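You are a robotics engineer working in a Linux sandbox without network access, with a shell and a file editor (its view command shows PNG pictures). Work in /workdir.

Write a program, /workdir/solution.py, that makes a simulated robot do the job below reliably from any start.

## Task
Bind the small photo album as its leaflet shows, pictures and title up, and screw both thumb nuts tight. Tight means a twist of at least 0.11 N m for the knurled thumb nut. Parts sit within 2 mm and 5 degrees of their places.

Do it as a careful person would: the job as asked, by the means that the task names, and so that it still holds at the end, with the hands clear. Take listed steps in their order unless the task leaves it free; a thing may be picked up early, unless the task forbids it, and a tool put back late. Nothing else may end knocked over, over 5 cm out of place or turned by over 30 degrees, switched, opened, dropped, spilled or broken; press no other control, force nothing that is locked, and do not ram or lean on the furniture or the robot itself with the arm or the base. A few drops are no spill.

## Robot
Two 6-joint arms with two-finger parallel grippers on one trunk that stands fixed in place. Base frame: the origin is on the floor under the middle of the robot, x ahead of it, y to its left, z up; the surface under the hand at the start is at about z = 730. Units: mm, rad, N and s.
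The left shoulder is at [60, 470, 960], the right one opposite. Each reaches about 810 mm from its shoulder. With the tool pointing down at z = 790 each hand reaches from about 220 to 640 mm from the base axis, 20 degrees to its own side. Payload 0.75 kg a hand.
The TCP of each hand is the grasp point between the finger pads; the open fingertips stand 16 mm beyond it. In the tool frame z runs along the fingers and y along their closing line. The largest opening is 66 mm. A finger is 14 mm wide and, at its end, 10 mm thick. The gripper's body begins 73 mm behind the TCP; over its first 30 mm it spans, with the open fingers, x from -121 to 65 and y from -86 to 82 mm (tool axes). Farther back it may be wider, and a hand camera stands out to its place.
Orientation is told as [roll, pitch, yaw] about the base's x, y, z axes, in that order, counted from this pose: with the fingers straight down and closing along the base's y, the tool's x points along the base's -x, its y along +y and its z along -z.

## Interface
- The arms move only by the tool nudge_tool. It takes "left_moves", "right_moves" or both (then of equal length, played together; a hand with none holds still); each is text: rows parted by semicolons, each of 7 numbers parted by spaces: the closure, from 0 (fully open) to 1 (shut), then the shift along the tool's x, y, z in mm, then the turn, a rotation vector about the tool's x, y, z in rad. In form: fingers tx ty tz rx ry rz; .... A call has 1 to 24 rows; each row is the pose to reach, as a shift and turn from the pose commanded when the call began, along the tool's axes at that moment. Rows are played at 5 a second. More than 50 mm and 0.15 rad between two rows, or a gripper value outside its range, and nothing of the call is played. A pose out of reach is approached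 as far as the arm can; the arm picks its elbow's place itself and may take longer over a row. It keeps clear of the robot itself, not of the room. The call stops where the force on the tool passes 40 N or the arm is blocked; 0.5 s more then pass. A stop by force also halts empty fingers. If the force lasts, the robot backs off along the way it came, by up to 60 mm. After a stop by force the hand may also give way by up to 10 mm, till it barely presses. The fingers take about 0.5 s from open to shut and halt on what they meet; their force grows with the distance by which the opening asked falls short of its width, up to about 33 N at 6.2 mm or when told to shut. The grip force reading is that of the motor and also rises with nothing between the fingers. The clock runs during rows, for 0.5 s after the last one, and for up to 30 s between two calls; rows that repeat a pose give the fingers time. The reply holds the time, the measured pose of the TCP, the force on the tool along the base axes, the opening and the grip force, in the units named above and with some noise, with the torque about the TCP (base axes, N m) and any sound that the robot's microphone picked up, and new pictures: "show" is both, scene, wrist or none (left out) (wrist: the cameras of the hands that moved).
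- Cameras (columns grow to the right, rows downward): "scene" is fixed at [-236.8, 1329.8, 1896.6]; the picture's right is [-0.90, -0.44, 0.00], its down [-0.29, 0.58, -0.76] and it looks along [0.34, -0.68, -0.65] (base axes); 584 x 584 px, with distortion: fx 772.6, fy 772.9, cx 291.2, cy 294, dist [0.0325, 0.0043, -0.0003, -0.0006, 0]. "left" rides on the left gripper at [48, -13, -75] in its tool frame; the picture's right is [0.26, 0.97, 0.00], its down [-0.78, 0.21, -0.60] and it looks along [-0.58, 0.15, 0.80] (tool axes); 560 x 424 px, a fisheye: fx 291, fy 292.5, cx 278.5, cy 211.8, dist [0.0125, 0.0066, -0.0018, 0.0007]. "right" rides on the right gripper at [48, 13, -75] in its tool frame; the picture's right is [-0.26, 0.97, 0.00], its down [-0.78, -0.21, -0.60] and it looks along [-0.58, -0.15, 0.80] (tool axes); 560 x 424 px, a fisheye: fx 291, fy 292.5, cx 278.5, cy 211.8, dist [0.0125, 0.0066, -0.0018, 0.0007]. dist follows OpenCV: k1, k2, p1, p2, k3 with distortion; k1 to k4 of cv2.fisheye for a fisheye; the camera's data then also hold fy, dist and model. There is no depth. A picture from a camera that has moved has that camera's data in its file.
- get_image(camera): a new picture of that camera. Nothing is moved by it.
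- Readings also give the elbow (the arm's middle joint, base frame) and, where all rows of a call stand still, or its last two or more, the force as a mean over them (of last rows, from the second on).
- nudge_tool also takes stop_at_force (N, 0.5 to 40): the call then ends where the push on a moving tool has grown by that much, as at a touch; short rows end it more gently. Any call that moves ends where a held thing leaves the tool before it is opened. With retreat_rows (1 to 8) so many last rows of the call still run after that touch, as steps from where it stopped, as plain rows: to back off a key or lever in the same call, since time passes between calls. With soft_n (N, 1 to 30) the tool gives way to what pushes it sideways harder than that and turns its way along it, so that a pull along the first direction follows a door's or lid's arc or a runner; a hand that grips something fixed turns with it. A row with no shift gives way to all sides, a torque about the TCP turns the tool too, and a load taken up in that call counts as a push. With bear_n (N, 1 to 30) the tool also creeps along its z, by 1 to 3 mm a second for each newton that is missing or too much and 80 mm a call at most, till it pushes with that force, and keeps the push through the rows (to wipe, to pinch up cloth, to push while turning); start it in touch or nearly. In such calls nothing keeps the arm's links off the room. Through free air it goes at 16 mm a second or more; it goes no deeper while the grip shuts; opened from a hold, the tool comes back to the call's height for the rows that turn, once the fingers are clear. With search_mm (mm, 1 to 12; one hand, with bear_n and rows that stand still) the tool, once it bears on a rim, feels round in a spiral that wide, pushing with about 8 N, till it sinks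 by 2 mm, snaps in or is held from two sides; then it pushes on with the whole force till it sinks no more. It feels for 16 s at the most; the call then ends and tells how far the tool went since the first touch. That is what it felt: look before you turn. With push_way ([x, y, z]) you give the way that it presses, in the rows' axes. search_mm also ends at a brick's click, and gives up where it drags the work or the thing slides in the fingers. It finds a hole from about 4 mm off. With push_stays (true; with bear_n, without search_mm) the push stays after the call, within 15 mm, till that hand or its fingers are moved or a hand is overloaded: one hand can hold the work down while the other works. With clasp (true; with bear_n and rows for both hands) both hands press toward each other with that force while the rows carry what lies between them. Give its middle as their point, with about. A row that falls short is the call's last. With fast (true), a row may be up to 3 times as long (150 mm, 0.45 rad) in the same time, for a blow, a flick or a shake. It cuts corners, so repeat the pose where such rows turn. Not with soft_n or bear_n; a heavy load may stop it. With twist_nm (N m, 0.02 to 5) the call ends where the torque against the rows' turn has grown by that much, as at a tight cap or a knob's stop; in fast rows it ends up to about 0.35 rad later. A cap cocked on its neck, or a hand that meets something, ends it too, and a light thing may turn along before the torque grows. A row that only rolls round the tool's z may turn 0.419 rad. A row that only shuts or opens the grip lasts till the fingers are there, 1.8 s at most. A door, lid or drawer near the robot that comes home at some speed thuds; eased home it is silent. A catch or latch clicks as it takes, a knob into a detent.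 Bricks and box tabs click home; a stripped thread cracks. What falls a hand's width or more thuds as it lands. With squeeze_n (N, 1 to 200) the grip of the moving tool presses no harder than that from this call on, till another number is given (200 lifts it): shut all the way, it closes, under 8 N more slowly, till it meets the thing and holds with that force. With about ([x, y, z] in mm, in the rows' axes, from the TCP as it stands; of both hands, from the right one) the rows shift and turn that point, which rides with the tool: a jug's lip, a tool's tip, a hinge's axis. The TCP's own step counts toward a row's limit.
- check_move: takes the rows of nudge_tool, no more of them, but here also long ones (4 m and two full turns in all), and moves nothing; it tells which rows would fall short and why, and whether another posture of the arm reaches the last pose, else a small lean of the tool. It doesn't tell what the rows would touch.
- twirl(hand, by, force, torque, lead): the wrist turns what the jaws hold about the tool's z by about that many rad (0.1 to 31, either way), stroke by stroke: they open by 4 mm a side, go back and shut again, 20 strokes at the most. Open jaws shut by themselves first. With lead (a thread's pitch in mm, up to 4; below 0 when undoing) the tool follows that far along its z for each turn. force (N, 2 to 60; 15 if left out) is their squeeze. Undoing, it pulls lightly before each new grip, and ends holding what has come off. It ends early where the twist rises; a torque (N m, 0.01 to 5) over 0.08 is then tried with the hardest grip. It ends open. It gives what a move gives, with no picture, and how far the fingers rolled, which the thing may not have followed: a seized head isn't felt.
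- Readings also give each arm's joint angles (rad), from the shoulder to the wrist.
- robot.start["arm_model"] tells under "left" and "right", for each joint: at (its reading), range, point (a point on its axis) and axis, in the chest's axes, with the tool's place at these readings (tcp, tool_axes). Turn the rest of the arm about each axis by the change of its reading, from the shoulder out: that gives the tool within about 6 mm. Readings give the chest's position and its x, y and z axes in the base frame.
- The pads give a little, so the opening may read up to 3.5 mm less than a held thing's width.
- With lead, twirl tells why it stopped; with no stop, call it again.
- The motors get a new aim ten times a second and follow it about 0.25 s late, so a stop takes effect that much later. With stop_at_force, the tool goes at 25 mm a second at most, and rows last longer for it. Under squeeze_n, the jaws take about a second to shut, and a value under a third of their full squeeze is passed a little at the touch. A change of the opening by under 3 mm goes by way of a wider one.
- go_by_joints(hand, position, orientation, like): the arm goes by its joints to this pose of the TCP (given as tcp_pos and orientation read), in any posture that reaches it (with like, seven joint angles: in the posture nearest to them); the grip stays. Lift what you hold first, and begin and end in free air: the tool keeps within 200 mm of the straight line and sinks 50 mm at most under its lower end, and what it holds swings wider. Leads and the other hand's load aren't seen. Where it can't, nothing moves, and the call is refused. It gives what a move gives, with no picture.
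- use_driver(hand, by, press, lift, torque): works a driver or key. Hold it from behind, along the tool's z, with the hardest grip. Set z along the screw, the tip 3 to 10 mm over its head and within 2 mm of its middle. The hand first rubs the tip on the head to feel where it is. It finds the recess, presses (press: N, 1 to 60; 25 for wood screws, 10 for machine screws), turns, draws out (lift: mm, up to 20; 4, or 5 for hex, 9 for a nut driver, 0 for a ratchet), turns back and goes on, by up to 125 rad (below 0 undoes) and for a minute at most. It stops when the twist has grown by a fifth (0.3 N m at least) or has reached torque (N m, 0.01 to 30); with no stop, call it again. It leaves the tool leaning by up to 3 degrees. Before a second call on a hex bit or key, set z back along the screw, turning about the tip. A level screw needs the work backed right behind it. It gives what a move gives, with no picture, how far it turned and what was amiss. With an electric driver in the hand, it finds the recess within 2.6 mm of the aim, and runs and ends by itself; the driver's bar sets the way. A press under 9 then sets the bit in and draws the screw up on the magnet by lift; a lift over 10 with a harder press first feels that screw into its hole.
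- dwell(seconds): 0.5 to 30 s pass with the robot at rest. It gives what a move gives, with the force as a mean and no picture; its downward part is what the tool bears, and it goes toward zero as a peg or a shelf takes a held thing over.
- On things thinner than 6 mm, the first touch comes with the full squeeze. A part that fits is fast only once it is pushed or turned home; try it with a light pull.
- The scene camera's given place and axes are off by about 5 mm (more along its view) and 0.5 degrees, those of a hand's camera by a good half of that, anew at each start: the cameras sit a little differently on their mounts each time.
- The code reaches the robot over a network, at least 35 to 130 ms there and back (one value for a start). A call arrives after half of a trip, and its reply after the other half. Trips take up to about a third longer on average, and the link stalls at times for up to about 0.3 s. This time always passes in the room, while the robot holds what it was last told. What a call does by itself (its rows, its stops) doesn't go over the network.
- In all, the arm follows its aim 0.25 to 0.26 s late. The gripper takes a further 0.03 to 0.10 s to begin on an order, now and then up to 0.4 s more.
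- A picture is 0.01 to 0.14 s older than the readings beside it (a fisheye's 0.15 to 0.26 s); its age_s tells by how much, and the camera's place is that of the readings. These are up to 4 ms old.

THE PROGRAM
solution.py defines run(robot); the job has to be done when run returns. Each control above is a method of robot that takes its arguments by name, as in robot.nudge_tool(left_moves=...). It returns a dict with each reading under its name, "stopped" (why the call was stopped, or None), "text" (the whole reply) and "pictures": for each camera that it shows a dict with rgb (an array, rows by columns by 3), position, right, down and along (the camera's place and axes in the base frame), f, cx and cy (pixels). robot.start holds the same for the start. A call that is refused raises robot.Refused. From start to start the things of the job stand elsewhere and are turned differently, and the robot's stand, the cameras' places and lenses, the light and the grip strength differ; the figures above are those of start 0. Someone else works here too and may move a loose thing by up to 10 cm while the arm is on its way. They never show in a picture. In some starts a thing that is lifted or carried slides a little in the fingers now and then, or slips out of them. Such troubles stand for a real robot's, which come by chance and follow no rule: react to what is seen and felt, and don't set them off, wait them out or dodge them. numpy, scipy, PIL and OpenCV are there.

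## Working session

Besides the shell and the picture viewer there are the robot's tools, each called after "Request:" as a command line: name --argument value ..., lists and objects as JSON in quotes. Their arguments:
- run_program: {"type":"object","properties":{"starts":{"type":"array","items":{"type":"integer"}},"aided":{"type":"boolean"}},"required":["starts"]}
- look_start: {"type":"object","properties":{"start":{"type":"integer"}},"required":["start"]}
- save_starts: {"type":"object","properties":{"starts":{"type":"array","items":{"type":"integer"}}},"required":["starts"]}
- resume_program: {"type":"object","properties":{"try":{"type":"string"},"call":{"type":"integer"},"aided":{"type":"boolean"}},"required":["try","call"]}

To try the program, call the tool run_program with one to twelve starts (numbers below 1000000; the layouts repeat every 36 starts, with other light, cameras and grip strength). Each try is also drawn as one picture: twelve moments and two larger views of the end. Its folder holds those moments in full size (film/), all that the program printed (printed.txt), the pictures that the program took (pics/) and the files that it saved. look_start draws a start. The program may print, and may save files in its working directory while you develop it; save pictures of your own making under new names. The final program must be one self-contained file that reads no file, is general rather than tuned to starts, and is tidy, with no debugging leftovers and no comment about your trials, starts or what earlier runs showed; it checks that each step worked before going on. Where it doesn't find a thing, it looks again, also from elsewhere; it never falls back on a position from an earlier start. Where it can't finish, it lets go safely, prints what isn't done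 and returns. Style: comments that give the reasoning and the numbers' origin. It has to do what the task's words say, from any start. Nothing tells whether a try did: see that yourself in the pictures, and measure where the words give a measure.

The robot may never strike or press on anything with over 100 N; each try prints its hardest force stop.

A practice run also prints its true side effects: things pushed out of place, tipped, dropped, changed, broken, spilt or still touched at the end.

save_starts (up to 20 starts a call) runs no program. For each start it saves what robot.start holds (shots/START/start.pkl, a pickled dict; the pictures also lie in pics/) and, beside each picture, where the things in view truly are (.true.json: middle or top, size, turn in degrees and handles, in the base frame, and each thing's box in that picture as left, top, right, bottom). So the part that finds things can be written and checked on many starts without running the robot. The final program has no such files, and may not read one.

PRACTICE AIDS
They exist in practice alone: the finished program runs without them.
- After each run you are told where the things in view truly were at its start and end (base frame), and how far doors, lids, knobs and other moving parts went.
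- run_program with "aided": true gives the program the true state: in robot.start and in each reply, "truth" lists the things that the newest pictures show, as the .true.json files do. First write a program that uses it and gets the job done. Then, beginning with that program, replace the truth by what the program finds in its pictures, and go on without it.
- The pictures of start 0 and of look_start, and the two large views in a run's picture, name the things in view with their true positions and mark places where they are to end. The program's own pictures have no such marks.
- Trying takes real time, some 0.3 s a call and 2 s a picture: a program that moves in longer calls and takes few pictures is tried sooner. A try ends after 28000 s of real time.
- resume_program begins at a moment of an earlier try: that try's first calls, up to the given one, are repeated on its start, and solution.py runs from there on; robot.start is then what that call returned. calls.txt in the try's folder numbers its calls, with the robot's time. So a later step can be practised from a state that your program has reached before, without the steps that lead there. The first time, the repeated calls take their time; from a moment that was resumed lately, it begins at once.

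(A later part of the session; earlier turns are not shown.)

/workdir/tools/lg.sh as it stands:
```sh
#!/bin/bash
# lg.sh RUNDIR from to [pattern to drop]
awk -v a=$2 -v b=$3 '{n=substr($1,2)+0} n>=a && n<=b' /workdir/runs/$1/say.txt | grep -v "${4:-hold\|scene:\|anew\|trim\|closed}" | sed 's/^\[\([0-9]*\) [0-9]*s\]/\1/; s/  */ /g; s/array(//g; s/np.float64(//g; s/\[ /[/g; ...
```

```bash
cd /workdir; cat src/k_job.py
```

```text
# ------------------------------------------------------------------------------------- the job

# Where to aim, relative to the posts, when a part has met their tips instead of going on.
RETRIES = [(0, 0), (0, 0), (0, 1.6), (0, -1.6), (1.6, 0), (-1.6, 0)]
EMPTY = 0.6         # an opening; the thinnest part, a page's board, holds the fingers wider apart
STROKE = 2.85       # the last joint tightens from this reading to its negative; its range is 3.14
# N m: a little over the 0.11 that is asked for. The arm stops late and so twists on until the pads
# slip on the nut's rim, which they do from about 0.14 N m with a weak grip.
TWIST = 0.125
JUST_PLACED = spread(2, 2, 3, 0.04, 0.04, 0.02)     # how far from its seat a leaf is sought

MOST_STEPS, MOST_SETBACKS, MOST_SEARCHES = 100, 18, 3   # the job itself takes about 30 steps


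class Job(Hands):
    """Does one step after another, each chosen by what the pictures show at that time."""

    def __init__(self, robot):
        super().__init__(robot)
        self.scene, self.failures, self.searches = None, [], 0
        self.part, self.hold = None, None       # what is in the hand, and how
        self.waiting = None     # the same for the left hand, while both hold something
        self.low_edge = 1       # which of its long edges, by its own y, was nearer the fingertips

    @property
    def done(self):
        return self.scene is not None and sum(self.scene.nutted.values()) == 2

    def step(self):
        if self.scene is None:
            self.scene = self.survey()
            tell(self.scene, self.arms)  # dbg
        for x, tight in self.scene.nutted.items():
            if not tight:
                return self.screw(x)
        for part in self.scene.parts:
            if self.scene.is_threaded(part.shape, part.pose):
                return self.accept(part)
        plan = choose(self.scene, self.arms, self.failures)
        if plan is None:
            self.searches += 1
            say('search for', self.scene.next_shape.name)  # dbg
            self.search(self.scene, self.searches)
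            tell(self.scene)  # dbg
            return
        plan = self.approach(plan)
        if isinstance(plan, Pull):
            self.pull(plan)
        elif plan:
            where = plan.stuck and jammed(inverse(plan.part.pose) @ plan.stuck.pose)
            self.take(plan)
            if plan.stuck:
                (self.unwedge if plan.part.shape.is_page else self.shift_page)(plan.stuck, where)
            elif not (plan.wanted and self.seat() or plan.part.shape.is_blank and self.turn_over()):
                self.lay_down()

    def approach(self, plan):
        """Looks at a part from close by. Returns the plan as it then stands, if it still holds."""
        self.use(plan.arm)
        say('PLAN', describe(plan))  # dbg
        self.arm.grip(FULL_OPENING)
        far, near = plan.stations(self.scene)
        self.failures.append(plan.tool)     # until the hand has got there
        self.arm.travel(far)
        views = [self.arm.look()]
        self.arm.glide(near)
        self.failures.pop()
        views.append(self.arm.look())
        self.scene.update(views)
        if not plan.part.seen:      # it may have been moved between the two pictures
            say('  unseen')  # dbg
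            self.arm.glide(far)
            self.scene.update([views[1], self.arm.look()])
            self.arm.glide(near)
        if self.scene.next_shape is NUT and plan.part.pose[2, 3] > JIG_TOP + 20:
            self.check_album(views)
        anew = choose(self.scene, self.arms, self.failures, plan)
        say('  anew', describe(anew))  # dbg
        if anew is None or anew.arm is not plan.arm or anew.part is not plan.part:
            return None
        step = step_between(plan.tool, anew.tool)
        if np.linalg.norm(step[:3]) > 35 or np.linalg.norm(step[3:]) > 0.4:
            return None
        return anew

    def check_album(self, views):
        """A nut that is as high as the cover is loose only if the album still lies in its jig."""
        seat = raised(self.scene.jig, self.scene.stack_height - COVER)
        fit = confirmed(FRONT_COVER, views, seat, JUST_PLACED)
        if fit is None or np.linalg.norm((fit.pose - seat)[:2, 3]) > 4:
            raise Setback("the album has left its jig")

    def take(self, plan):
        arm, part, shape = self.arm, plan.part, plan.part.shape
        self.failures.append(plan.tool)     # until the part is in the air
        arm.grip(opening_for(shape))
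        arm.glide(backed(plan.tool, 28), 10)
        arm.glide(backed(plan.tool, 14), 6)
        arm.trim(backed(plan.tool, 14), [(0, 0, FINGERTIP)], 0.9)
        # Fingers that can't reach the full depth are pressed lightly on what is beneath them.
        arm.sink(arm.tool[2, 3] - plan.tool[2, 3] + min(plan.lift, 3.0), 4)
        say('  down', sb(plan.tool, arm.tool))  # dbg
        arm.relax()
        try:
            arm.grip(0)
        except Stopped:     # the fingers have scraped along what is beneath them
            arm.take_aim()
            arm.grip(0)
        say('  closed', arm.opening, sb(plan.tool, arm.tool))  # dbg
        if not EMPTY < arm.opening < shape.width + 3:
            self.scene.parts.remove(part)       # if it is there, the next pictures will show it
            raise Setback(f"the fingers missed the {shape.name}")
        self.part, self.hold = part, centred(shape, inverse(arm.tool) @ part.pose, arm.opening)
        self.low_edge = np.sign(part.pose[:3, 1] @ arm.tool[:3, 2])
        # A part that reaches under the edge of the robot's stand is drawn out as it rises.
        below, under = arm.tool, STAND_FRONT + 5 - carry(part.pose, shape.top())[:, 0].min()
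        if under > 0:
            arm.glide(backed(below, 20), 8)
        arm.glide(pose((max(under, 0), 0, 0)) @ backed(below, 45), 8)
        view = self.measure_hold()
        self.failures.pop()
        for other, rise in self.scene.rises(part, arm.tool @ self.hold, view).items():
            if other is plan.stuck and rise < 0:
                plan.stuck = None
            elif other is not plan.stuck and rise > 0:
                arm.glide(backed(below, 12), 8)
                arm.glide(below, 4, free=False)
                self.let_go(arm.tool @ self.hold).riders.append(other)
                raise Setback(f"the {other.shape.name} comes up with the {shape.name}")
        part.riders.clear()
        self.scene.ground.free[self.scene.ground.cells(carry(part.pose, shape.top(2, 6)))] = 1

    def may_hold(self, shape):
        """Whether the opening suits a part; a page may be held by its photos, 36 mm wide."""
        least = 30 if shape.is_page else shape.width - 5
        return least < self.arm.opening < shape.width + 3

    def measure_hold(self):
        """Measures how the part sits in the fingers, where it may slide; returns the picture."""
        arm, shape = self.arm, self.part.shape
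        view = arm.look()
        if not self.may_hold(shape):
            raise Setback(f"the {shape.name} has slipped")
        roll = 0.005 if shape is SPACER_STRIP else 0.06     # a spacer is too narrow to show it
        doubts = [spread(3, 1, 2, roll, 0.06, 0.015), spread(10, 2, 6, 2.5 * roll, 0.25, 0.03)]
        if shape is NUT:
            doubts = [spread(2, 0.5, 1, 0.01, 0.01, 0.01), spread(4, 0.5, 3, 0.01, 0.01, 0.01)]
        for doubt in doubts:
            fit = Fit(shape, [view], arm.tool @ self.hold, doubt)
            say('  hold', sb(self.hold, inverse(arm.tool) @ fit.pose), 'n%d %.2f' % (fit.support, fit.share), arm.opening)  # dbg
            if believable(fit) and fit.share > 0.5:
                break
        if believable(fit):
            self.hold = inverse(arm.tool) @ fit.pose
        elif shape is not NUT:      # the fingers hide most of a nut
            raise Setback(f"the {shape.name} isn't to be seen in the fingers")
        return view

    def let_go(self, place):
        """Opens the fingers and draws back; the part is taken to lie at this pose."""
        arm, part = self.arm, self.part
        arm.relax()
        arm.grip(opening_for(part.shape))
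        self.part = None
        part.put_at(place)
        arm.glide(backed(arm.tool, 50), 8)
        arm.grip(FULL_OPENING)
        return part

    def seat(self):
        """Puts the held part in its place. Returns False if it can't be done with this hold."""
        plan = plan_seating(self.scene, self.arm, self.part, self.hold)
        if plan is None:
            return False
        return (self.set_on_post if self.part.shape is NUT else self.thread)(plan[0])

    def holding(self, place, height, aside=(0, 0)):
        """The tool's pose that has the held part at a height over a place."""
        return pose((*aside, height)) @ place @ inverse(self.hold)

    def heights(self):
        """How far each hole of the held part is above its seat."""
        return self.scene.offsets(self.part.shape, self.arm.tool @ self.hold)[1]

    def thread(self, seat):
        """Lowers a leaf over both posts. It is on once it has sunk well below their tips."""
        arm, shape, tips = self.arm, self.part.shape, POST_TOP - self.scene.stack_height
        arm.travel(self.holding(seat, tips + 35))
        self.measure_hold()
        for aside in RETRIES:
            plan = plan_seating(self.scene, arm, self.part, self.hold, [seat])
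            if plan is None:
                return False
            arm.glide(self.holding(seat, tips + 15, aside), 7)
            arm.glide(self.holding(seat, tips + 5, aside), 4)
            self.measure_hold()
            arm.trim(self.holding(seat, tips + 5, aside), carry(self.hold, shape.holes), 0.6)
            say('  over', sb(raised(seat, tips), arm.tool @ self.hold))  # dbg
            depth = np.clip(tips - plan[1], 7, 10)
            arm.sink(self.heights().mean() - tips + depth, 3)
            self.measure_hold()
            say('  in', sb(raised(seat, tips), arm.tool @ self.hold), self.heights() - tips, 'lift %.1f' % plan[1])  # dbg
            if self.heights().max() < tips - depth / 2:
                if self.heights().mean() > plan[1] + 2:
                    arm.glide(self.holding(seat, plan[1]), 4, free=False)
                self.inspect(self.let_go(seat))
                return True
            arm.glide(raised(arm.tool, 25), 6, free=False)
        raise Setback(f"the {shape.name} doesn't go onto the posts")

    def set_on_post(self, seat):
        """Lowers a nut onto its post, where it holds so that lifting it would lift the album.

        It sinks by only 3.5 mm, and a picture doesn't tell its height that well. So it is first
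        touched down on the front cover, 35 mm from the post.
        """
        arm, scene = self.arm, self.scene
        beside = seat.copy()
        beside[:3, 3] = carry(scene.jig, (0.45 * scene.free_post, 10, scene.stack_height))
        arm.travel(self.holding(beside, 30))
        for aside in RETRIES:
            self.measure_hold()
            arm.glide(self.holding(beside, 20), 8)
            arm.glide(self.holding(beside, 3), 4)
            if not arm.touch_down(5):
                raise Setback("the nut doesn't meet the front cover")
            # The picture is sure only across its line of sight.
            nut = arm.tool @ self.hold
            sight = nut[:3, 3] - arm.kinematics.camera_pose(arm.joints)[:3, 3]
            say('  gauge %.1f' % (nut[2, 3] - beside[2, 3]))  # dbg
            self.hold = inverse(arm.tool) @ pose(sight * (beside - nut)[2, 3] / sight[2]) @ nut
            arm.glide(self.holding(beside, 28), 8)
            arm.glide(self.holding(seat, NUT_SINKS + 18, aside), 8)
            arm.glide(self.holding(seat, NUT_SINKS + 5, aside), 4)
            if arm.trim(self.holding(seat, NUT_SINKS + 5, aside), [self.hold[:3, 3]], 0.5) > 2:
                arm.glide(raised(arm.tool, 15), 6)
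                continue
            say('  over', sb(seat, arm.tool @ self.hold))  # dbg
            arm.sink(self.heights()[0], 3)
            arm.touch_down(3)
            say('  in', sb(seat, arm.tool @ self.hold))  # dbg
            miss, height = scene.offsets(NUT, arm.tool @ self.hold)
            if miss[0] < 4 and height[0] < 0.6 * NUT_SINKS:
                self.let_go(seat)
                return True
            arm.glide(raised(arm.tool, 20), 6, free=False)
        raise Setback("the nut doesn't go onto its post")

    def inspect(self, part):
        """Measures where a part that was just let go has come to lie."""
        views = [self.arm.look()]
        self.arm.glide(backed(self.arm.tool, 40))
        views.append(self.arm.look())
        fit = confirmed(part.shape, views, part.pose, JUST_PLACED)
        say('  PLACED', part.shape.name, fit and (sb(part.pose, fit.pose), round(fit.support), round(fit.share, 2)))  # dbg
        if fit:
            part.take_over(fit)
        else:
            self.scene.parts.remove(part)
            self.look_at(self.scene, part.middle)

    def accept(self, part):
        """Takes a part that is on the posts into the album."""
        scene = self.scene
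        if part.shape is NUT:
            scene.nutted[scene.free_post] = False
        else:
            if scene.offsets(part.shape, part.pose)[1].max() > 2.5:
                self.press_down(part)
            scene.stacked.append(part.shape)
        scene.parts.remove(part)
        self.failures.clear()
        self.searches = 0
        say('DONE', part.shape.name)  # dbg

    def upright_over(self, spot):
        """Takes the arm that best reaches a spot, and returns its tool's pose, fingertips there."""
        places = [tool_pose(*spot + (0, 0, FINGERTIP), yaw) for yaw in np.arange(8) * np.pi / 4]
        options = [(reach_costs(arm, place[None])[0] + 0.1 * (arm is not self.arm), arm, place)
                   for arm, place in itertools.product(self.arms, places)
                   if arm.reaches(place, raised(place, 60))]
        if not options:
            raise Setback("no hand reaches the posts")
        _, arm, place = min(options, key=lambda option: option[0])
        self.use(arm)
        return place

    def press_down(self, part):
        """Pushes a leaf that hangs on the posts down, beside the hole that is higher."""
        say('  press down', self.scene.offsets(part.shape, part.pose))  # dbg
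        higher = max(part.shape.holes, key=lambda hole: carry(part.pose, hole)[2])
        spot = carry(part.pose, higher * (0.6, 1, 1))
        place = self.upright_over(np.r_[spot[:2], JIG_TOP + self.scene.stack_height])
        self.arm.grip(0)
        self.arm.travel(raised(place, 45))
        self.arm.glide(raised(place, -2), 4, free=False)
        self.arm.glide(raised(place, 45), 10)

    def lay_down(self):
        """Lays the held part where it is out of the way and easy to take again."""
        arm, part = self.arm, self.part
        grasp, falls = inverse(self.hold), None
        if part.shape is NUT:       # as nearly upright as the hand can set it down
            tilt = np.clip(tilt_of(grasp), TILTS[0], TILTS[-1])
            if abs(tilt_of(grasp) - tilt) > 0.48:       # its foot is too narrow for more
                falls = np.pi * (tilt > 0)
            grasp = (tool_pose(0, 0, NUT_HEAD + 1.5, 0, tilt)
                     @ pose(-carry(self.hold, (0, 0, NUT_HEAD))))
        elif arm.opening < part.shape.height + 1:   # on its edge; leaning, it falls back as it lay
            side = self.low_edge
            grasp = (pose((0, side * part.shape.width / 2, 2), (side * 0.35, 0, 0))
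                     @ inverse(centred(SPACER_STRIP, self.hold, 0)))
        place = plan_parking(self.scene, self.arms, arm, part, grasp, falls=falls)
        say('  lay down', place is not None and show(place))  # dbg
        if place is None:
            place, grasp = part.pose, inverse(self.hold)
        arm.travel(backed(place @ grasp, 45))
        if part.shape is not NUT:
            with contextlib.suppress(Setback):      # if it can't be seen, it is laid down blindly
                self.measure_hold()
                grasp = inverse(self.hold)
        arm.glide(backed(place @ grasp, 14), 10)
        arm.glide(place @ grasp, 5, free=False)
        self.let_go(place).laid = True

    def turn_over(self):
        """Tips the held leaf onto its other side. Returns False if this hold doesn't allow it."""
        plan = plan_turning(self.scene, self.arm, self.part, inverse(self.hold))
        say('  turn over', plan and (show(plan[0]), plan[1], self.arm.joints_for(plan[0])))  # dbg
        if plan is None:
            return False
        tool, spot = plan
        self.arm.travel(raised(tool, 120))
        self.arm.glide(raised(tool, 15))
        self.arm.glide(raised(tool, -2), 5, free=False)
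        self.scene.parts.remove(self.let_go(pose(spot)))
        self.look_at(self.scene, spot)
        tell(self.scene)  # dbg
        return True

    def shift_page(self, page, where):
        """Lays down the page that hangs on the held spacer, with room for the fingers beside it.

        `where` is the page's pose in the spacer's axes.
        """
        arm, spacer = self.arm, inverse(where)
        place = plan_parking(self.scene, self.arms, arm, page, inverse(self.hold @ where), spacer)
        say('  shift page', place is not None and show(place))  # dbg
        place = page.pose if place is None else place
        arm.travel(self.holding(place @ spacer, 45))
        self.measure_hold()
        arm.glide(self.holding(place @ spacer, 14), 10)
        arm.glide(self.holding(place @ spacer, 0), 5, free=False)
        self.let_go(place @ spacer)
        page.put_at(place)
        page.laid = True
        self.look_at(self.scene, page.middle)
        tell(self.scene)  # dbg

    def unwedge(self, spacer, wedge):
        """Works a spacer out of the held page with the other hand, and lays both down."""
        holder, (left, right), shunned = self.arm, self.arms, []
        helper = right if holder is left else left
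        holder.glide(raised(holder.tool, 940 - holder.tool[2, 3]))
        while True:
            draw = Draw(wedge, inverse(self.hold), shunned)
            place = None
            if draw.cost < np.inf:
                place = plan_parting(self.scene, holder, helper, self.hold, draw)
            if place is None or len(shunned) > 2:
                raise Setback("a spacer stays stuck in a page")
            say('  parting', show(place), show(wedge), 'way', draw.way, draw.length, 'H', draw.holding[:2, 3], 'B', draw.helping[:2, 3])  # dbg
            holder.travel(place @ inverse(self.hold))
            with contextlib.suppress(Setback):      # an upright page may be too dark to be seen
                self.measure_hold()
            if not self.may_hold(self.part.shape):
                raise Setback(f"the {self.part.shape.name} has slipped")
            parting, apart = Parting(holder, helper, self.hold, draw), False
            try:
                apart = parting.work()
            finally:
                self.hold, wedge = parting.hold, parting.spacer
                for arm in self.arms:
                    arm.take_aim()
                if apart or not has_hold_of(holder, PAGES[0]):
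                    self.draw_apart({holder: (self.part, self.hold),
                                     helper: (spacer, parting.grip)})
                else:
                    helper.grip(SPACER_WIDTH + 23)
                    helper.glide(helper.tool @ pose((0, 0, -70)))
                    helper.park()
            if apart:
                return self.recover()
            shunned.append(draw.way)

    def draw_apart(self, loads):
        """Takes the hands away from each other, and measures how each holds its load by now.

        The left hand is the one to wait, since the table reaches under it where it parks.
        """
        left, right = self.arms
        for arm in self.arms:
            self.arm, (self.part, self.hold) = arm, loads[arm]
            with contextlib.suppress(Setback):
                arm.glide(arm.tool @ pose((0, 0, -70)))
                left.park() if arm is left else right.travel(tool_pose(400, -100, 960, np.pi))
                self.measure_hold()
            arm.take_aim()
            if arm is left:
                self.waiting = self.part, self.hold

    def pull(self, plan):
        arm = self.arm
        self.failures.append(plan.tool)
        arm.grip(0)
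        arm.glide(plan.tool @ pose((0, 0, -40)), 10)
        arm.glide(plan.tool @ pose((0, 0, -12)), 8)
        arm.glide(raised(plan.tool, -1.5), 4, free=False)
        say('  hook', sb(plan.tool, arm.tool))  # dbg
        arm.glide(pose(plan.way) @ raised(plan.tool, -1.5), 6, free=False)
        arm.glide(pose(-0.15 * plan.way) @ raised(arm.tool, 8), 6, free=False)
        arm.rise()
        self.scene.parts.remove(plan.part)
        self.look_at(self.scene, plan.part.middle + plan.way / 2)

    def screw(self, x):
        """Runs a nut down its post, in strokes of the last joint alone, until it resists twice.

        The arm stops a quarter of a second late, and meanwhile the fingers roll off a nut that is
        fast. So the strokes are slow, and slower still once the nut has resisted.
        """
        top = self.upright_over(self.scene.post(x)[:3, 3] - (0, 0, 1))
        arm, resisted = self.arm, False
        top = top @ pose(rotation=(0, 0, arm.joints_for(top)[5] * arm.kinematics.unscrews - STROKE))
        arm.grip(opening_for(NUT))
        arm.travel(raised(top, 30))
        for stroke in range(16):
            place = raised(top, -0.5 * min(stroke, 6))      # the nut sinks 0.7 mm with a stroke
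            miss = (arm.tool - place)[:3, 3]
            if np.linalg.norm(miss) > 4:
                arm.glide(raised(place, 14), 6)
                arm.glide(raised(place, 1), 4)
            elif miss[2] > 1:
                arm.press(miss[2])
            arm.trim(place, [(0, 0, FINGERTIP)], 0.6 if stroke == 0 or resisted else 1.2)
            arm.relax()
            arm.grip(0)
            if not self.may_hold(NUT):
                del self.scene.nutted[x]
                raise Setback("there is no nut on the post")
            before = arm.tool  # dbg
            # A light push makes the thread catch, and keeps the album from rising out of its jig.
            arm.press(3)
            try:
                arm.roll(*((STROKE - 1.5, 0.07) if resisted else (-STROKE, 0.22)), twist_nm=TWIST)
                resisted = False
                say('    ', stroke, 'free', (before - place)[:3, 3], (arm.tool - place)[:3, 3], arm.last[arm.side + '_ft_torque'][2], arm.last[arm.side + '_gripper_force'])  # dbg
            except Stopped as stop:
                twisted = "torque" in str(stop)
                self.scene.nutted[x], resisted = resisted and twisted, twisted
                say('    ', stroke, 'STOP', (before - place)[:3, 3], (arm.tool - place)[:3, 3], 'at %.2f' % (arm.joints[5] * arm.kinematics.unscrews), arm.last[arm.side + '_gripper_force'])  # dbg
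                arm.take_aim()
            arm.relax()
            arm.grip(opening_for(NUT))
            spy(arm, stroke)  # dbg
            if self.scene.nutted[x]:
                arm.glide(raised(arm.tool, 50), 8)
                return
            if np.linalg.norm((arm.tool - place)[:2, 3]) > 3:
                arm.glide(raised(arm.tool, 20), 6)
            arm.roll(STROKE)
        raise Setback("the nut doesn't come tight")

    def get_clear(self):
        """After a setback: draws the hand up and lays down what it still holds."""
        arm, scene = self.arm, self.scene
        arm.take_aim()
        arm.grip(0 if self.part else min(FULL_OPENING, max(arm.opening + 8, opening_for(NUT))))
        if self.part and arm.opening < EMPTY:
            scene.parts.remove(self.part)
            self.part = None
        elif self.part and scene.is_threaded(self.part.shape, arm.tool @ self.hold):
            self.let_go(arm.tool @ self.hold)
        arm.rise()
        if self.part:
            self.lay_down()
        if self.waiting:
            self.use(self.arms[0])
            (self.part, self.hold), self.waiting = self.waiting, None
            self.get_clear()

    def recover(self):
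        """Gets clear and looks at what has become of the spot where the hand was."""
        spot = carry(self.arm.tool, (0, 0, FINGERTIP))
        self.get_clear()
        if self.scene:
            self.look_at(self.scene, spot)
            tell(self.scene)  # dbg

    def work(self):
        """Goes on until the album is bound, or until too many steps have failed."""
        setbacks, shaken = [], False
        for _ in range(MOST_STEPS):
            try:
                if shaken:
                    self.recover()
                shaken = False
                self.step()
            except Exception as setback:    # also a refused call, or a fit that has no solution
                say('SETBACK', setback, '' if isinstance(setback, Setback) else 'CRASH ' + __import__('traceback').format_exc())  # dbg
                setbacks, shaken = setbacks + [setback], True
            if self.done or len(setbacks) > MOST_SETBACKS or self.searches > MOST_SEARCHES:
                break
            if self.arm.robot.n > CAP: break  # dbg
        print('setbacks', len(setbacks), 'calls', self.arm.robot.n, 'cpu %.0f' % time.process_time())  # dbg
        if setbacks and not self.done:
            print(f"The last setback was that {setbacks[-1]}.")

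    def leave(self):
        """Lets go of whatever is still held, takes the hand away and tells what isn't done."""
        for act in (self.get_clear, self.arm.park):
                act()
        stacked, nutted = (self.scene.stacked, self.scene.nutted) if self.scene else ([], {})
        undone = [f"the {shape.name} isn't on the posts" for shape in LEAVES[len(stacked):]]
        undone += ["a thumb nut isn't tight"] * (2 - sum(nutted.values()))
        print("Not done: " + "; ".join(undone) + "." if undone else "The album is bound.")


def centred(shape, hold, opening):
    """A hold as the jaws make it: they turn a part square and push it to their middle."""
    if shape is NUT:
        return pose((0, -carry(hold, (0, 0, NUT_HEAD))[1], 0)) @ hold
    along, across, side = unit(hold[:3, 0] * (1, 0, 1)), hold[:3, 1], np.sign(hold[1, 1])
    across = (0, side, 0) if shape is SPACER_STRIP else unit(across - across @ along * along)
    # A page that is held by its photos sits off the middle; the pads give by about 1.3 mm.
    aside = side * max(0.0, shape.width - opening - 1.3) / 2 * shape.is_page
    return pose((hold[0, 3], aside, hold[2, 3]),
                np.column_stack([along, across, np.cross(along, across)]))


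def run(robot):
    robot = Tap(robot)  # dbg
    job = Job(robot)
    try:
        job.work()
    finally:
        job.leave()
```

```bash
cd /workdir; cat src/i_planning.py
```

```text
# ------------------------------------------------------------------------------------ planning
# A hold is a part's pose in the tool's axes. Choices are weighed by costs without a unit.

GRIP_DEPTH = 2.5            # how far the fingertips reach below a leaf where there is room
NUT_DEPTH = 5.5             # and beyond the middle of a nut's head
TILTS = np.radians(np.arange(-30, 51, 5))       # beyond these the gripper's body meets the table
REGRASP_COST = 4.0          # of laying a part down somewhere better and taking it again
NOTHING = np.zeros((0, 3))  # no points
TIPS_TO_TOOL = pose((0, 0, -FINGERTIP))


def opening_for(shape):
    """Five millimetres to spare on each side, as far as the gripper opens."""
    return min(FULL_OPENING, shape.width + 10)


def tilt_of(tools):
    return np.arctan2(-tools[..., 2, 0], -tools[..., 2, 2])


def reach_costs(arm, tools):
    """An arm's cost for each pose; it is endless where the hand would meet the robot's stand."""
    return np.where(meets_stand(tools), np.inf, arm.kinematics.stretch(tools))


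class Relief:
    """The heights of all that the hand must keep clear of, with 2 mm to spare all round."""

    CELL = 1.5
    CORNER, SIZE = np.array([0.0, -600.0]), np.array([600, 900])
    BODY = patch(180, 164, -73, 26, middle=(-28, 0))        # the gripper's, from its description

    def __init__(self, scene, without, floor=TABLE):
        points = scene.surface(without)
        points = points[np.argsort(points[:, 2])]
        heights = np.full(self.SIZE, floor, np.float32)
        heights[self.cells(points)] = points[:, 2]
        self.heights, self.wide, self.broad = (cv2.dilate(heights, np.ones((cells, cells)))
                                               for cells in (3, 9, 17))

    def cells(self, points):
        index = np.clip(np.int32((points[..., :2] - self.CORNER) / self.CELL), 0, self.SIZE - 1)
        return index[..., 0], index[..., 1]

    def under(self, points):
        return self.heights[self.cells(points)]

    def lift(self, tools, shape=None, wide=False):
        """How far the tool must rise from each pose to grip or free a part there, or stay shut.

        With `wide` the fingers keep 6 mm away from things.
        """
        held, inner = (shape.width / 2, opening_for(shape) / 2) if shape else (0, 0)
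        finger = [(x, y, FINGERTIP) for x in (-7, 0, 7)
                  for y in (held, inner, inner + 5, inner + 9.5)]
        finger += [(x, inner + y, FINGERTIP - rise) for rise in (12, 40)
                   for x in (-7 - 0.35 * rise, 0, 8 + 0.2 * rise) for y in (0, 9.5 + 0.5 * rise)]
        fingers = spots_of(tools, np.vstack([finger, np.multiply(finger, (1, -1, 1))]))
        body = spots_of(tools, self.BODY)
        below = (self.wide if wide else self.heights)[self.cells(fingers)]
        return np.maximum((below - fingers[..., 2]).max(1, initial=0),
                          (self.broad[self.cells(body)] - body[..., 2]).max(1) + 3)


# Across a leaf, with the camera toward either end, at any offset from the middle and any tilt.
LEAF_GRASPS = np.array([flip @ tool_pose(offset, 0, 0, 0, tilt) @ TIPS_TO_TOOL
                        for flip in (np.eye(4), HALF_TURN) for offset in range(-75, 76, 10)
                        for tilt in TILTS])


def rolled(place, angle, height=0.0):
    """A leaf's pose, turned about a line along it."""
    return place @ pose((0, 0, height), (angle, 0, 0)) @ pose((0, 0, -height))


def grip_frame(part):
    """A part's pose as the hand takes it. A spacer is too narrow to tell its roll."""
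    if part.shape is not SPACER_STRIP:
        return part.pose
    return rolled(part.pose, -np.arctan2(*part.pose[2, 1:3]), SPACER / 2)


def leaf_grasps(part, relief):
    """Poses of the tool at a leaf or spacer, what each lacks of the full depth, and its cost."""
    shape, place = part.shape, grip_frame(part)
    # The hand leans sideways as the leaf does, or 3 degrees less so that its lower finger gets
    # deeper. Gripped more askew, a leaf turns onto its edge in the jaws.
    eases = (0, -0.05 * np.sign(place[2, 1])) if abs(place[2, 1]) > 0.05 else (0,)
    frames = np.repeat([rolled(place, ease) for ease in eases], len(LEAF_GRASPS), axis=0)
    tools = frames @ np.tile(LEAF_GRASPS, (len(eases), 1, 1))
    corners = [(x, side * shape.width / 2, FINGERTIP) for side in (-1, 1) for x in (-7, 7)]
    higher_tip = spots_of(inverse(place) @ tools, corners)[..., 2].reshape(-1, 2, 2).min(2).max(1)
    tools[:, :3, 3] -= frames[:, :3, 2] * (higher_tip + GRIP_DEPTH)[:, None]
    lift = relief.lift(tools, shape)
    tools[:, :3, 3] += frames[:, :3, 2] * lift[:, None]
    # Under 1.5 mm of bite a grasp grows doubtful; on a page the photos' edge may still catch.
    lacking = np.maximum(0, lift - GRIP_DEPTH - (shape.thickness - 1.5))
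    return tools, lift, (0.15 * lift + (0.4 if shape.is_page else 2.0) * lacking ** 1.5
                         + 0.12 * np.minimum(relief.lift(tools, shape, wide=True), 5))


def nut_grasps(part, relief):
    """Poses of the tool at a nut's head. The jaws close across the axis of one that leans."""
    axis, asides = part.pose[:3, 2], np.array([-3.5, 0, 3.5])
    yaws = np.arange(24) * np.pi / 12
    if lean_of(part.pose) > 0.3:
        yaws = np.arctan2(axis[1], axis[0]) + np.array([0, np.pi])
    tools = np.array([tool_pose(*carry(part.pose, (0, 0, NUT_HEAD)), yaw, tilt)
                      @ pose((aside, 0, NUT_DEPTH - FINGERTIP))
                      for yaw in yaws for tilt in TILTS for aside in asides])
    lift = relief.lift(tools, NUT)
    tools[:, 2, 3] += lift
    # Laid down at the utmost tilt, the nut should stand nearly upright.
    tilts = tilt_of(inverse(part.pose) @ tools)
    return tools, lift, ((lift / 2.5) ** 2 + abs(np.resize(asides, len(tools))) / 3
                         + abs(tilts - np.clip(tilts, TILTS[0], TILTS[-1])) / 0.05)


def seating_costs(arm, shape, grasps, seats, relief, leeway=1.0):
    """What it costs to bring a part to each seat (rows) with each grasp (in the part's axes).

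    Also returns how far above its seat it must be let go, which is little for a leaf: one that
    falls down the posts tends to wedge. A spacer is let go over the photos beside it.
    """
    tools = (np.array(seats)[:, None] @ grasps).reshape(-1, 4, 4)
    lift = relief.lift(tools, shape)
    tilt = tilt_of(tools)
    limit = {SPACER_STRIP: 3.0, NUT: -3.5}.get(shape, 0.0) + 4 * leeway
    possible = ((lift < limit) & (abs(tools[:, 2, 1]) < 0.09 * leeway)
                & (abs(tilt - 0.1) < 0.45 + 0.1 * leeway))
    costs = np.where(possible, reach_costs(arm, tools) + (tilt / 0.38) ** 2, np.inf)
    return costs.reshape(len(seats), -1), lift.reshape(len(seats), -1)


def offset_of(grasps):
    """How far from a leaf's middle the fingertips are, toward the camera's end."""
    return spots_of(grasps, [(0, 0, FINGERTIP)])[..., 0, 0] * -np.sign(grasps[..., 1, 1])


def offset_costs(shape, grasps):
    """Best is an offset of 20 mm: then the camera sees both holes of a held leaf."""
    leeway = {SPACER_STRIP: 30, NUT: np.inf}.get(shape, 45)
    return ((offset_of(grasps) - 20) / leeway) ** 2


def failure_costs(tools, failures):
    """Poses near one at which the hand has failed are shunned."""
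    apart = [np.linalg.norm((tools - failure)[:, :3, 1:] * (60, 20, 1), axis=(1, 2))
             for failure in failures]
    return sum(3 * np.exp(-(distance / 20) ** 2) for distance in apart)


def reaches_from_above(arm, tool):
    return arm.reaches(tool, backed(tool, 100))


class Grasp:
    """The cheapest way to take a part: straight to its seat or, failing that, to lay it down.

    A hand that is `poised` over the part stays there unless another grasp is clearly better.
    """

    def __init__(self, scene, arms, part, seats, failures, poised=None):
        self.part, self.stuck, self.cost, self.lift = part, scene.stuck_to(part), np.inf, np.inf
        self.wanted = bool(seats) and not part.may_be_rolled and not self.stuck
        shape, relief = part.shape, Relief(scene, part)
        tools, lifts, costs = (nut_grasps if shape is NUT else leaf_grasps)(part, relief)
        costs = costs + failure_costs(tools, failures)
        grasps = inverse(grip_frame(part)) @ tools
        awkward = offset_costs(shape, grasps) + (tilt_of(tools) / 0.9) ** 2
        if shape.is_blank:      # it is to tip over, so it is taken by its end and from beyond it
            awkward = np.minimum(((offset_of(grasps) - 65) / 15) ** 2
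                                 + ((tilt_of(tools) - 0.8) / 0.2) ** 2, 2 * REGRASP_COST + awkward)
        if self.stuck and shape.is_page:        # it is to be turned upright, square to the hand
            helping = Draw(inverse(part.pose) @ self.stuck.pose).helping
            awkward += (tilt_of(tools) / 0.25) ** 2 + 8 * (room_between(grasps, helping) < 1.07)
        options = []
        for arm in arms:
            taking = costs + reach_costs(arm, tools)
            if poised:
                apart = np.linalg.norm((tools - poised.tool)[:, :3] * (40, 40, 40, 1), axis=(1, 2))
                taking += np.where(arm is poised.arm, np.minimum(apart / 40, 0.8), 0.8)
            ways = [(None, REGRASP_COST * bool(seats) + awkward / 2)]
            if self.wanted:
                ways += zip(seats, seating_costs(arm, shape, grasps, seats, relief)[0] + awkward)
            options += [(taking[i] + cost[i], arm, seat, i) for seat, cost in ways
                        for i in np.flatnonzero(taking + cost < 60)]
        reaches = functools.cache(lambda arm, i: reaches_from_above(arm, tools[i]))
        for total, arm, seat, i in sorted(options, key=lambda option: option[0])[:600]:
            if reaches(arm, i) and (seat is None or reaches_from_above(arm, seat @ grasps[i])):
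                self.cost, self.arm, self.tool, self.lift = total, arm, tools[i], lifts[i]
                self.direct = seat is not None  # dbg
                break

    def stations(self, scene):
        """Where the hand looks at the part from, on its way down."""
        height = max(40, Relief(scene, None).lift(self.tool[None], FRONT_COVER)[0] + 15)
        return backed(self.tool, height + 55), backed(self.tool, height)


class Pull:
    """The cheapest way to draw a leaf from where the hand can't straddle it.

    That is close to the robot's stand or far out. The shut fingers reach in at a slant, hook
    behind the leaf and go by `way`, toward the middle of the table.
    """

    def __init__(self, scene, arms, part, failures):
        # Heights are off by a millimetre or two, but the table is never above what lies on it.
        place, half = grip_frame(part), part.shape.width / 2
        self.part, self.cost, relief = part, np.inf, Relief(scene, part, min(TABLE, place[2, 3]))
        across, lengths = unit(np.cross(place[:3, 0], (0, 0, 1))), np.arange(0, 91, 5.0)
        # A page is pulled more unwillingly than a spacer, since it may plough under others.
        effort = (2 if part.shape is SPACER_STRIP else 3) * REGRASP_COST
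        # Hooked at its middle, a leaf slides as it lies and needs room all along. Hooked near an
        # end, it turns, and its other end swings back toward the table's edge: a second choice.
        hooks = [(0, 0), *itertools.product((-75, -60, -45, 45, 60, 75), (-0.4, 0, 0.4))]
        edge, ground = np.linspace(-LENGTH / 2, LENGTH / 2, 35), scene.ground
        # A roll about the fingers gets the last joint away from the end of its range.
        for (offset, swerve), roll, side, tilt in itertools.product(
                hooks, (0, -0.3, 0.3), (-1, 1), (0.55, 0.7)):
            back = carry(place, (offset, side * half, 0))
            front = carry(place, [(x, -side * half, 0) for x in ([offset] if offset else edge)])
            way = turn((0, 0, swerve)) @ across * side
            hook = back - across * side * (6 + 10 * abs(swerve)) - (0, 0, GRIP_DEPTH)
            tool = (tool_pose(*hook, np.arctan2(way[1], way[0]), tilt) @ pose(rotation=(0, 0, roll))
                    @ pose((-7, 0, -FINGERTIP)))
            lifts = relief.lift(np.array([pose(way * length) @ tool for length in lengths]))
            ahead = relief.under(front + (lengths + 3)[:, None, None] * way)
            count = leading((lifts < GRIP_DEPTH + 2 + 5 * abs(roll))
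                            & (ahead < front[:, 2] + 4).all(1))
            if count < 5 or not ground.table[ground.cells(hook)]:
                continue
            # The mailer slides away before a leaf, so the pull ends soon after it gets there.
            half_leaf = carry(place, [(x, -side * half, 0) for x in edge if x * offset >= 0])
            mailer = ground.mailer[ground.cells(half_leaf + lengths[:, None, None] * way)] > 0.5
            count = min(count, max(5, 2 + leading(mailer.sum(1) < 2)))
            tool, way = raised(tool, lifts[:count].max()), way * lengths[count - 1]
            for arm in arms:
                middle = (380, scene.jig[1, 3] + 0.3 * arm.kinematics.shoulder[1])
                before, after = (np.linalg.norm(spot[:2] - middle) for spot in (back, back + way))
                cost = (effort + after / 200 + (after - before) / 25
                        + abs(swerve) + tilt + 2 * abs(roll) + 2 * bool(offset)
                        + (reach_costs(arm, tool[None]) + failure_costs(tool[None], failures))[0])
                if (after < before - 10 and cost < self.cost
                        and arm.reaches(tool, pose(way) @ tool, tool @ pose((0, 0, -150)))):
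                    self.cost, self.arm, self.tool, self.way = cost, arm, tool, way

    def stations(self, scene):
        """The fingers go in along their own length, which passes under the edge of the stand."""
        return self.tool @ pose((0, 0, -150)), self.tool @ pose((0, 0, -95))


def plan_seating(scene, arm, part, hold, seats=None):
    """The seat for a held part and the height over it at which to let go; None if none suits."""
    seats, grasp = seats or scene.seats(part.shape), inverse(hold)
    costs, lifts = seating_costs(arm, part.shape, grasp[None], seats, Relief(scene, part), 1.8)
    return next(((seats[i], lifts[i, 0]) for i in np.argsort(costs[:, 0])
                 if costs[i, 0] < np.inf and reaches_from_above(arm, seats[i] @ grasp)), None)


def resting_places(scene, shape, relief, jutting=NOTHING):
    """Level poses in which a part can lie, on free table or across a rest, and their costs.

    `jutting` are the points, in the part's axes, of anything that is stuck in it.
    """
    ground = scene.ground
    free = (ground.free > 0.5) & (relief.under(ground.SPOTS) == TABLE)
    room = cv2.distanceTransform(cv2.medianBlur(np.uint8(free), 3), cv2.DIST_L2, 3) * ground.CELL
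    spots = ground.SPOTS[::4, ::4][room[::4, ::4] > shape.width / 2 + 12] + (0, 0, TABLE)
    places = np.tile([flat_pose(0, 0, 0, yaw) for yaw in np.arange(24) * np.pi / 12],
                     (len(spots), 1, 1))
    places[:, :3, 3] = np.repeat(spots, 24, axis=0)
    outline = np.vstack([patch(shape.length, shape.width, step=12), jutting])
    spare = room[ground.cells(spots_of(places, outline))].min(1, initial=99)
    places, costs = places[spare > 7], 18 / np.minimum(spare[spare > 7], 30)
    # Rails give the fingers room to reach below a leaf. Laid over one rail only, it tips by some
    # degrees until its other end is on the table.
    across = [(rest @ flat_pose(x, y, RAIL_HEIGHT, np.radians(side * 90 + skew)), abs(y) / 70)
              for rest, length in scene.rests for side in (-1, 1) for skew in (-30, -15, 0, 15, 30)
              for y in (-100, -80, -12, 0, 12, 80, 100) for x in np.arange(-length, length, 8)
              if abs(x) + 60 * abs(np.tan(np.radians(skew))) + shape.width / 4 + 15 < length / 2]
    if across and shape is not NUT:
        across, tipping = map(np.array, zip(*across))
        around = spots_of(across, np.vstack([patch(shape.length + 10, shape.width + 10, step=8),
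                                             jutting]))
        clear = (np.isin(relief.under(around) - TABLE, (0, REST_BOARD, RAIL_HEIGHT)).all(1)
                 & (ground.table[ground.cells(around)].mean(1) > 0.9))
        places, costs = np.vstack([places, across[clear]]), np.r_[costs, tipping[clear]]
    return places, costs + np.linalg.norm(places[:, :2, 3] - scene.jig[:2, 3], axis=1) / 300


def costs_to_seat(scene, arms, shape, relief, places):
    """What it will cost to take a part from each of these places to its seat."""
    # The grasps that would do, reckoned with the fingertips as low as the part's underside.
    grasps = np.array([flip @ tool_pose(offset, 0, 7 * abs(np.sin(tilt)), 0, tilt) @ TIPS_TO_TOOL
                       for flip in (np.eye(4), HALF_TURN) for tilt in TILTS[2:-2:2]
                       for offset in ((0,) if shape is NUT else (20, 40))])
    costs = [reach_costs(arm, places[:, None] @ grasps) + offset_costs(shape, grasps)
             + seating_costs(arm, shape, grasps, scene.seats(shape), relief)[0].min(0)
             for arm in arms]
    return np.min(costs, (0, 2), initial=2 * REGRASP_COST)


def costs_to_right(arms, relief, places, yaw):
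    """What it will cost to stand up a nut that lies at each place, its head toward a yaw.

    That takes the utmost tilt, and room to spare, since the nut may roll toward the stand.
    """
    tools = places @ tool_pose(0, 0, NUT_DEPTH, yaw, TILTS[-1]) @ TIPS_TO_TOOL
    reach = np.min([reach_costs(arm, pose((-30, 0, 0)) @ tools) for arm in arms], 0)
    return np.minimum(reach + relief.lift(tools, NUT) / 3, 2 * REGRASP_COST)


def plan_parking(scene, arms, arm, part, grasp, spacer=None, falls=None):
    """Where to lay a held part down so that it is easy to go on from there.

    `grasp` is the tool's pose in the part's axes and `spacer` that of a spacer by which it hangs.
    A nut may be bound to fall over, toward the yaw `falls`. Returns the pose in which to let go.
    """
    shape, relief = part.shape, Relief(scene, part)
    held, jutting = (shape, NOTHING) if spacer is None else (
        SPACER_STRIP, carry(spacer, patch(LENGTH + 10, SPACER_WIDTH + 10, step=12)))
    places, costs = resting_places(scene, shape, relief, jutting)
    costs += reach_costs(arm, places @ grasp)
    order = np.argsort(costs)[:min(4000, np.isfinite(costs).sum())]
    places, costs = places[order], costs[order]
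    costs += (costs_to_seat(scene, arms, shape, relief, places) if falls is None
              else costs_to_right(arms, relief, places, falls))
    lifts = relief.lift(places @ grasp, held)
    for i in np.argsort(costs + lifts / 8)[:400]:
        place = raised(places[i], lifts[i])
        if reaches_from_above(arm, place @ grasp):
            return place
    return None


def plan_turning(scene, arm, part, grasp):
    """Where a held leaf can stand on its far end, 20 degrees past upright, and tip over.

    It falls between the open fingers and, if it is held by its end and from beyond it, past the
    hand. Returns the tool's pose and the spot where the leaf will lie, or None.
    """
    if offset_of(grasp) < 40 or tilt_of(grasp) < 0.45:
        return None
    places, costs = resting_places(scene, part.shape, Relief(scene, part))
    costs[places[:, 2, 3] > TABLE] = np.inf
    end = (LENGTH / 2, 0, 0)
    tools = (places @ pose(end, (0, -np.radians(110), 0)) @ pose(end)
             @ (HALF_TURN if grasp[1, 1] > 0 else np.eye(4)) @ grasp)
    costs = 3 * costs + reach_costs(arm, tools)     # room counts most, since the leaf may skid
    for i in np.argsort(costs)[:min(1000, np.isfinite(costs).sum())]:
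        # With the forearm rolled by over 2 rad, the hand would swing wide on its way there.
        if arm.reaches(tools[i], raised(tools[i], 120)) and abs(arm.joints_for(tools[i])[3]) < 2:
            return tools[i], places[i, :3, 3]
    return None


def choose(scene, arms, failures, poised=None):
    """The next move: the part whose turn it is or else what lies on it or over its seat."""
    shape, options = scene.next_shape, []
    in_the_way = [part for part in scene.parts if scene.is_over_seat(part)]
    for part in scene.of(shape) or scene.of(BLANKS.get(shape)):
        first, moves = (in_the_way + [part])[0], 0
        while moves < 3 and (upper := scene.burden_of(first)):
            first, moves = upper, moves + 1
        due = first.shape is shape and all(other is first for other in in_the_way)
        plan = Grasp(scene, arms, first, scene.seats(shape) * due, failures, poised)
        if plan.stuck and plan.lift > GRIP_DEPTH + 1.5 and not first.laid:
            # The fingers can't get beside the page's board, so it may be lifted by its spacer.
            plan = min(plan, Grasp(scene, arms, plan.stuck, [], failures, poised),
                       key=lambda plan: plan.cost)
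        if plan.cost > 2 * REGRASP_COST and first.shape is not NUT:
            plan = min(plan, Pull(scene, arms, first, failures), key=lambda plan: plan.cost)
        # A part with few edges found may be half hidden, or not there at all.
        doubtful = part.support < 60 and shape is not NUT
        touching = any(map(part.meets, scene.parts))    # and so perhaps stuck
        options.append((plan.cost + 10 * moves + 2 * doubtful + 3 * touching, plan))
    cost, plan = min(options, key=lambda option: option[0], default=(np.inf, None))
    return plan if cost < np.inf else None
```

```bash
cd /workdir; W=260 tools/lg.sh 036_start385 480 800 'hold\|trim\|closed' | tail -70; echo; W=200 tools/lg.sh 036_start385 0 800 'hold\|scene:\|trim\|closed\|truth\|over\| in \|down' | head -40
```

```text
487 PLAN Grasp spacer left cost 0.0 at [512.5 165.5 746. 0. -0. 30.] n132 off 15 tilt -0 ask 0 lift 0.0 direct
495 anew Grasp spacer left cost 0.1 at [511.1 166.6 745.7 3.9 0.7 30.5] n144 off 15 tilt -1 ask -4 lift 0.0 direct
499 down [-0.5 -0.5 -1.6 0.1 0. -0.1]
512 over [-0.4 0.3 2.9 0.8 0.4 -0.]
514 in [-0.6 -0.2 -10.3 0.7 0.5 -0.] [-9.79 -10.82] lift 3.2
522 PLACED spacer ([-0.3, -0.3, 0.6, 1.2, 0.9, 0.2]), 135, 0.63))
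522 DONE spacer
523 PLAN Grasp green page right cost 3.2 at [500.7 -26.2 740.1 -18.7 2.3 -177.5] n231 off 65 tilt -17 ask 0 lift 3.6 direct
530 anew Grasp green page right cost 5.1 at [497.2 -12.5 745.7 -0.6 0.2 0.4] n263 off 15 tilt 30 ask 0 lift 0.0 
530 PLAN Grasp green page right cost 4.3 at [497.2 -12.5 745.7 -0.6 0.2 0.4] n263 off 15 tilt 30 ask 0 lift 0.0 
538 anew Grasp green page right cost 4.4 at [499.2 -13.7 745.9 0.8 0.1 0.3] n226 off 15 tilt 30 ask 0 lift 0.0 
544 down [1.1 0.3 -0.3 -0.3 -0.1 -0.3]
548 lay down [485.5 -90.5 748.5 0. -0. -15.]
558 PLAN Grasp green page right cost 0.5 at [485.5 -90.5 748.5 0. -0. -15.] n226 off 15 tilt -0 ask 0 lift 0.0 direct
565 anew Grasp green page right cost 0.6 at [480.8 -91.9 745.7 0.5 -0.1 -15.5] n283 off 25 tilt -0 ask 0 lift 0.0 direct
569 down [-0.8 2.7 1.9 -0.4 -0.5 -0.]
581 over [0.3 -0.5 3.4 0.1 -0.2 -0.]
583 in [-0.3 -0.5 -9.8 0.2 -0. 0.] [-9.73 -9.69] lift 5.7
590 PLACED green page ([-0.3, -0.4, -1.2, 0.6, -0.1, 0.3]), 304, 0.82))
590 DONE green page
590 search for spacer
632 scene: spa [186, 20, 774, 5, 0, 90] n114; spa [218, -48, 730, -1, 0, 142] n250; fro [498, 76, 746, 0, 1, 0] n215; thu [366, 53, 728, -2, -2, 88] n91; thu [391, -163, 729, -2, -3, 0] n114 | rests [[500, 76, 90], [278, 347, 10]]
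632 search for spacer
675 scene: spa [218, -48, 730, -3, 0, 142] n273; spa [186, 20, 774, 5, 0, 90] n114; fro [498, 76, 745, -2, 0, 0] n487; thu [391, -163, 729, 0, -3, 0] n113; thu [365, 53, 728, -2, -2, 88] n63 | rests [[500, 76, 90], [277, 347, 10]]
675 search for spacer
717 scene: spa [186, 18, 773, 6, 0, 90] n82; spa [218, -48, 730, -1, 0, 142] n260; fro [498, 76, 746, 1, 1, 0] n232; thu [366, 53, 728, -2, -2, 88] n102; thu [394, -177, 721, 9, 1, 0] n56; thu [392, -164, 730, 0, -3, 0] n50 | rests [[500, 76, 90], [279, 348, 9
717 search for spacer
760 scene: spa [218, -48, 730, 0, 0, 142] n260; spa [186, 18, 773, 6, 0, 90] n82; fro [499, 77, 744, -2, 0, 0] n528; thu [390, -163, 729, -1, -1, 0] n110; thu [365, 54, 727, -2, -1, 88] n98 | rests [[500, 76, 90], [277, 348, 10]]

37 calibrated 56 misfit [2.61 5.95 19.1] [257.9 40. 743.7 0. 0. -92.7]
63 calibrated 90 misfit [2.14 5.08 21.02] [281.5 52.2 744.3 0. -0. -89.5]
75 calibrated 103 misfit [2.37 5.47 20.59] [281.6 52.3 744.1 0. -0. -89.5]
77 PLAN Grasp blue page left cost 0.0 at [496.8 165. 744.5 -0.3 -0. 0.4] n480 off 15 tilt 0 ask 0 lift 0.0 direct
83 anew Grasp blue page left cost 0.1 at [497.2 164.3 744.9 0.2 0.1 0.4] n302 off 15 tilt -0 ask 0 lift 0.0 direct
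114 PLACED blue page ([0.5, 0.1, -0.3, 0.1, -0. , -0.3]), 268, 0.79))
114 DONE blue page
114 PLAN Grasp spacer left cost 1.1 at [298.5 351.3 744.3 2. 0.4 100.2] n281 off 15 tilt 15 ask -2 lift 0.0 direct
122 anew Grasp spacer left cost 1.2 at [300. 351.7 744.1 1.7 0.2 100.] n148 off 15 tilt 15 ask -2 lift 0.0 direct
153 PLACED spacer ([0.2, -0.1, -0.5, 0.6, -0.7, 0.5]), 129, 0.69))
153 DONE spacer
155 PLAN Grasp thumb nut right cost 0.2 at [353.6 -109.2 737.2 -17. -9.8 1.1] n95 off 1 tilt -0 ask 0 lift 1.0 
161 anew Grasp thumb nut right cost 0.0 at [353.7 -107.8 739. -13.7 -10.3 1.3] n47 off 1 tilt -0 ask -2 lift 0.0 
178 PLAN Grasp orange page right cost 0.2 at [368.1 -118.8 737.4 -0.7 -4.8 20.9] n149 off 35 tilt 0 ask -0 lift 0.0 direct
187 anew Grasp orange page right cost 0.2 at [369. -117.3 738.2 0.1 -5.6 20.6] n297 off 35 tilt -1 ask -0 lift 0.0 direct
217 PLACED orange page ([-1. , -0.3, -1.4, 0.2, -0.1, -0.]), 288, 0.77))
217 DONE orange page
217 PLAN Pull spacer right cost 7.5 at [199.1 -41.1 729.4 -1.6 0.2 92.6] n252 off 75 tilt 32 ask -0 [89.91 4.06 0.]
223 anew Pull spacer right cost 7.5 at [197.8 -39.9 729. -1.6 -0. 92.7] n176 off -75 tilt 32 ask 0 [89.9 4.2 0.]
227 hook [1.3 -0.9 -3.1 0.2 0.2 -0.2]
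240 PLAN Pull spacer left cost 7.7 at [194.9 276.3 729.7 -13.9 1.1 102.6] n297 off 75 tilt 32 ask -1 [87.84 19.61 0.]
247 anew Pull spacer left cost 7.6 at [193.3 274.9 729.7 -14.4 0.8 102.5] n158 off 75 tilt 32 ask -1 [87.88 19.43 0.]
251 hook [1.9 1.4 -2.6 -0.3 0.2 0.3]
261 PLAN Pull spacer left cost 8.1 at [232. 364.8 744.5 0.1 0.4 96.2] n199 off 73 tilt 32 ask -0 [86.2 -25.87 0.]
267 anew Grasp spacer left cost 5.9 at [217.4 274. 731.1 -6.7 1.1 144.5] n154 off -35 tilt -14 ask -7 lift 0.5 direct
267 PLAN Grasp spacer left cost 5.1 at [217.4 274. 731.1 -6.7 1.1 144.5] n154 off -35 tilt -14 ask -7 lift 0.5 direct
275 anew Grasp spacer left cost 5.4 at [216.7 273.9 729.8 -5.5 0.4 144.] n104 off -35 tilt -15 ask -5 lift 2.4 direct
306 PLACED spacer ([0.2, -0.2, 0. , -1.7, -0. , -0.1]), 109, 0.64))
306 DONE spacer
306 PLAN Grasp yellow page left cost 0.4 at [431.5 333. 739.3 0.8 -7. -69.1] n247 off 25 tilt 3 ask 0 lift 0.0 direct
313 unseen
316 anew None
316 search for yellow page
359 search for yellow page
402 PLAN Grasp yellow page left cost 1.4 at [462.3 399.4 728.9 0.7 -0.2 -86.2] n415 off 25 tilt 10 ask 0 lift 4.0 direct
409 anew Grasp yellow page left cost 1.7 at [462.8 399.5 728.6 0.7 -0.1 -86.3] n241 off 25 tilt 10 ask 0 lift 4.4 direct
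438 PLACED yellow page ([-0.4, -0.2, -0.7, 0.1, 0.1, 0.3]), 225, 0.64))
438 DONE yellow page
438 PLAN Pull spacer left cost 8.1 at [231.3 365. 744.4 -1.5 0.1 96.2] n245 off 73 tilt 32 ask 1 [86.2 -25.86 0.]
445 anew Pull spacer left cost 8.1 at [230.3 365.5 744.1 -1.9 0.1 96.1] n142 off 73 tilt 32 ask 1 [86.16 -25.99 0.]
```

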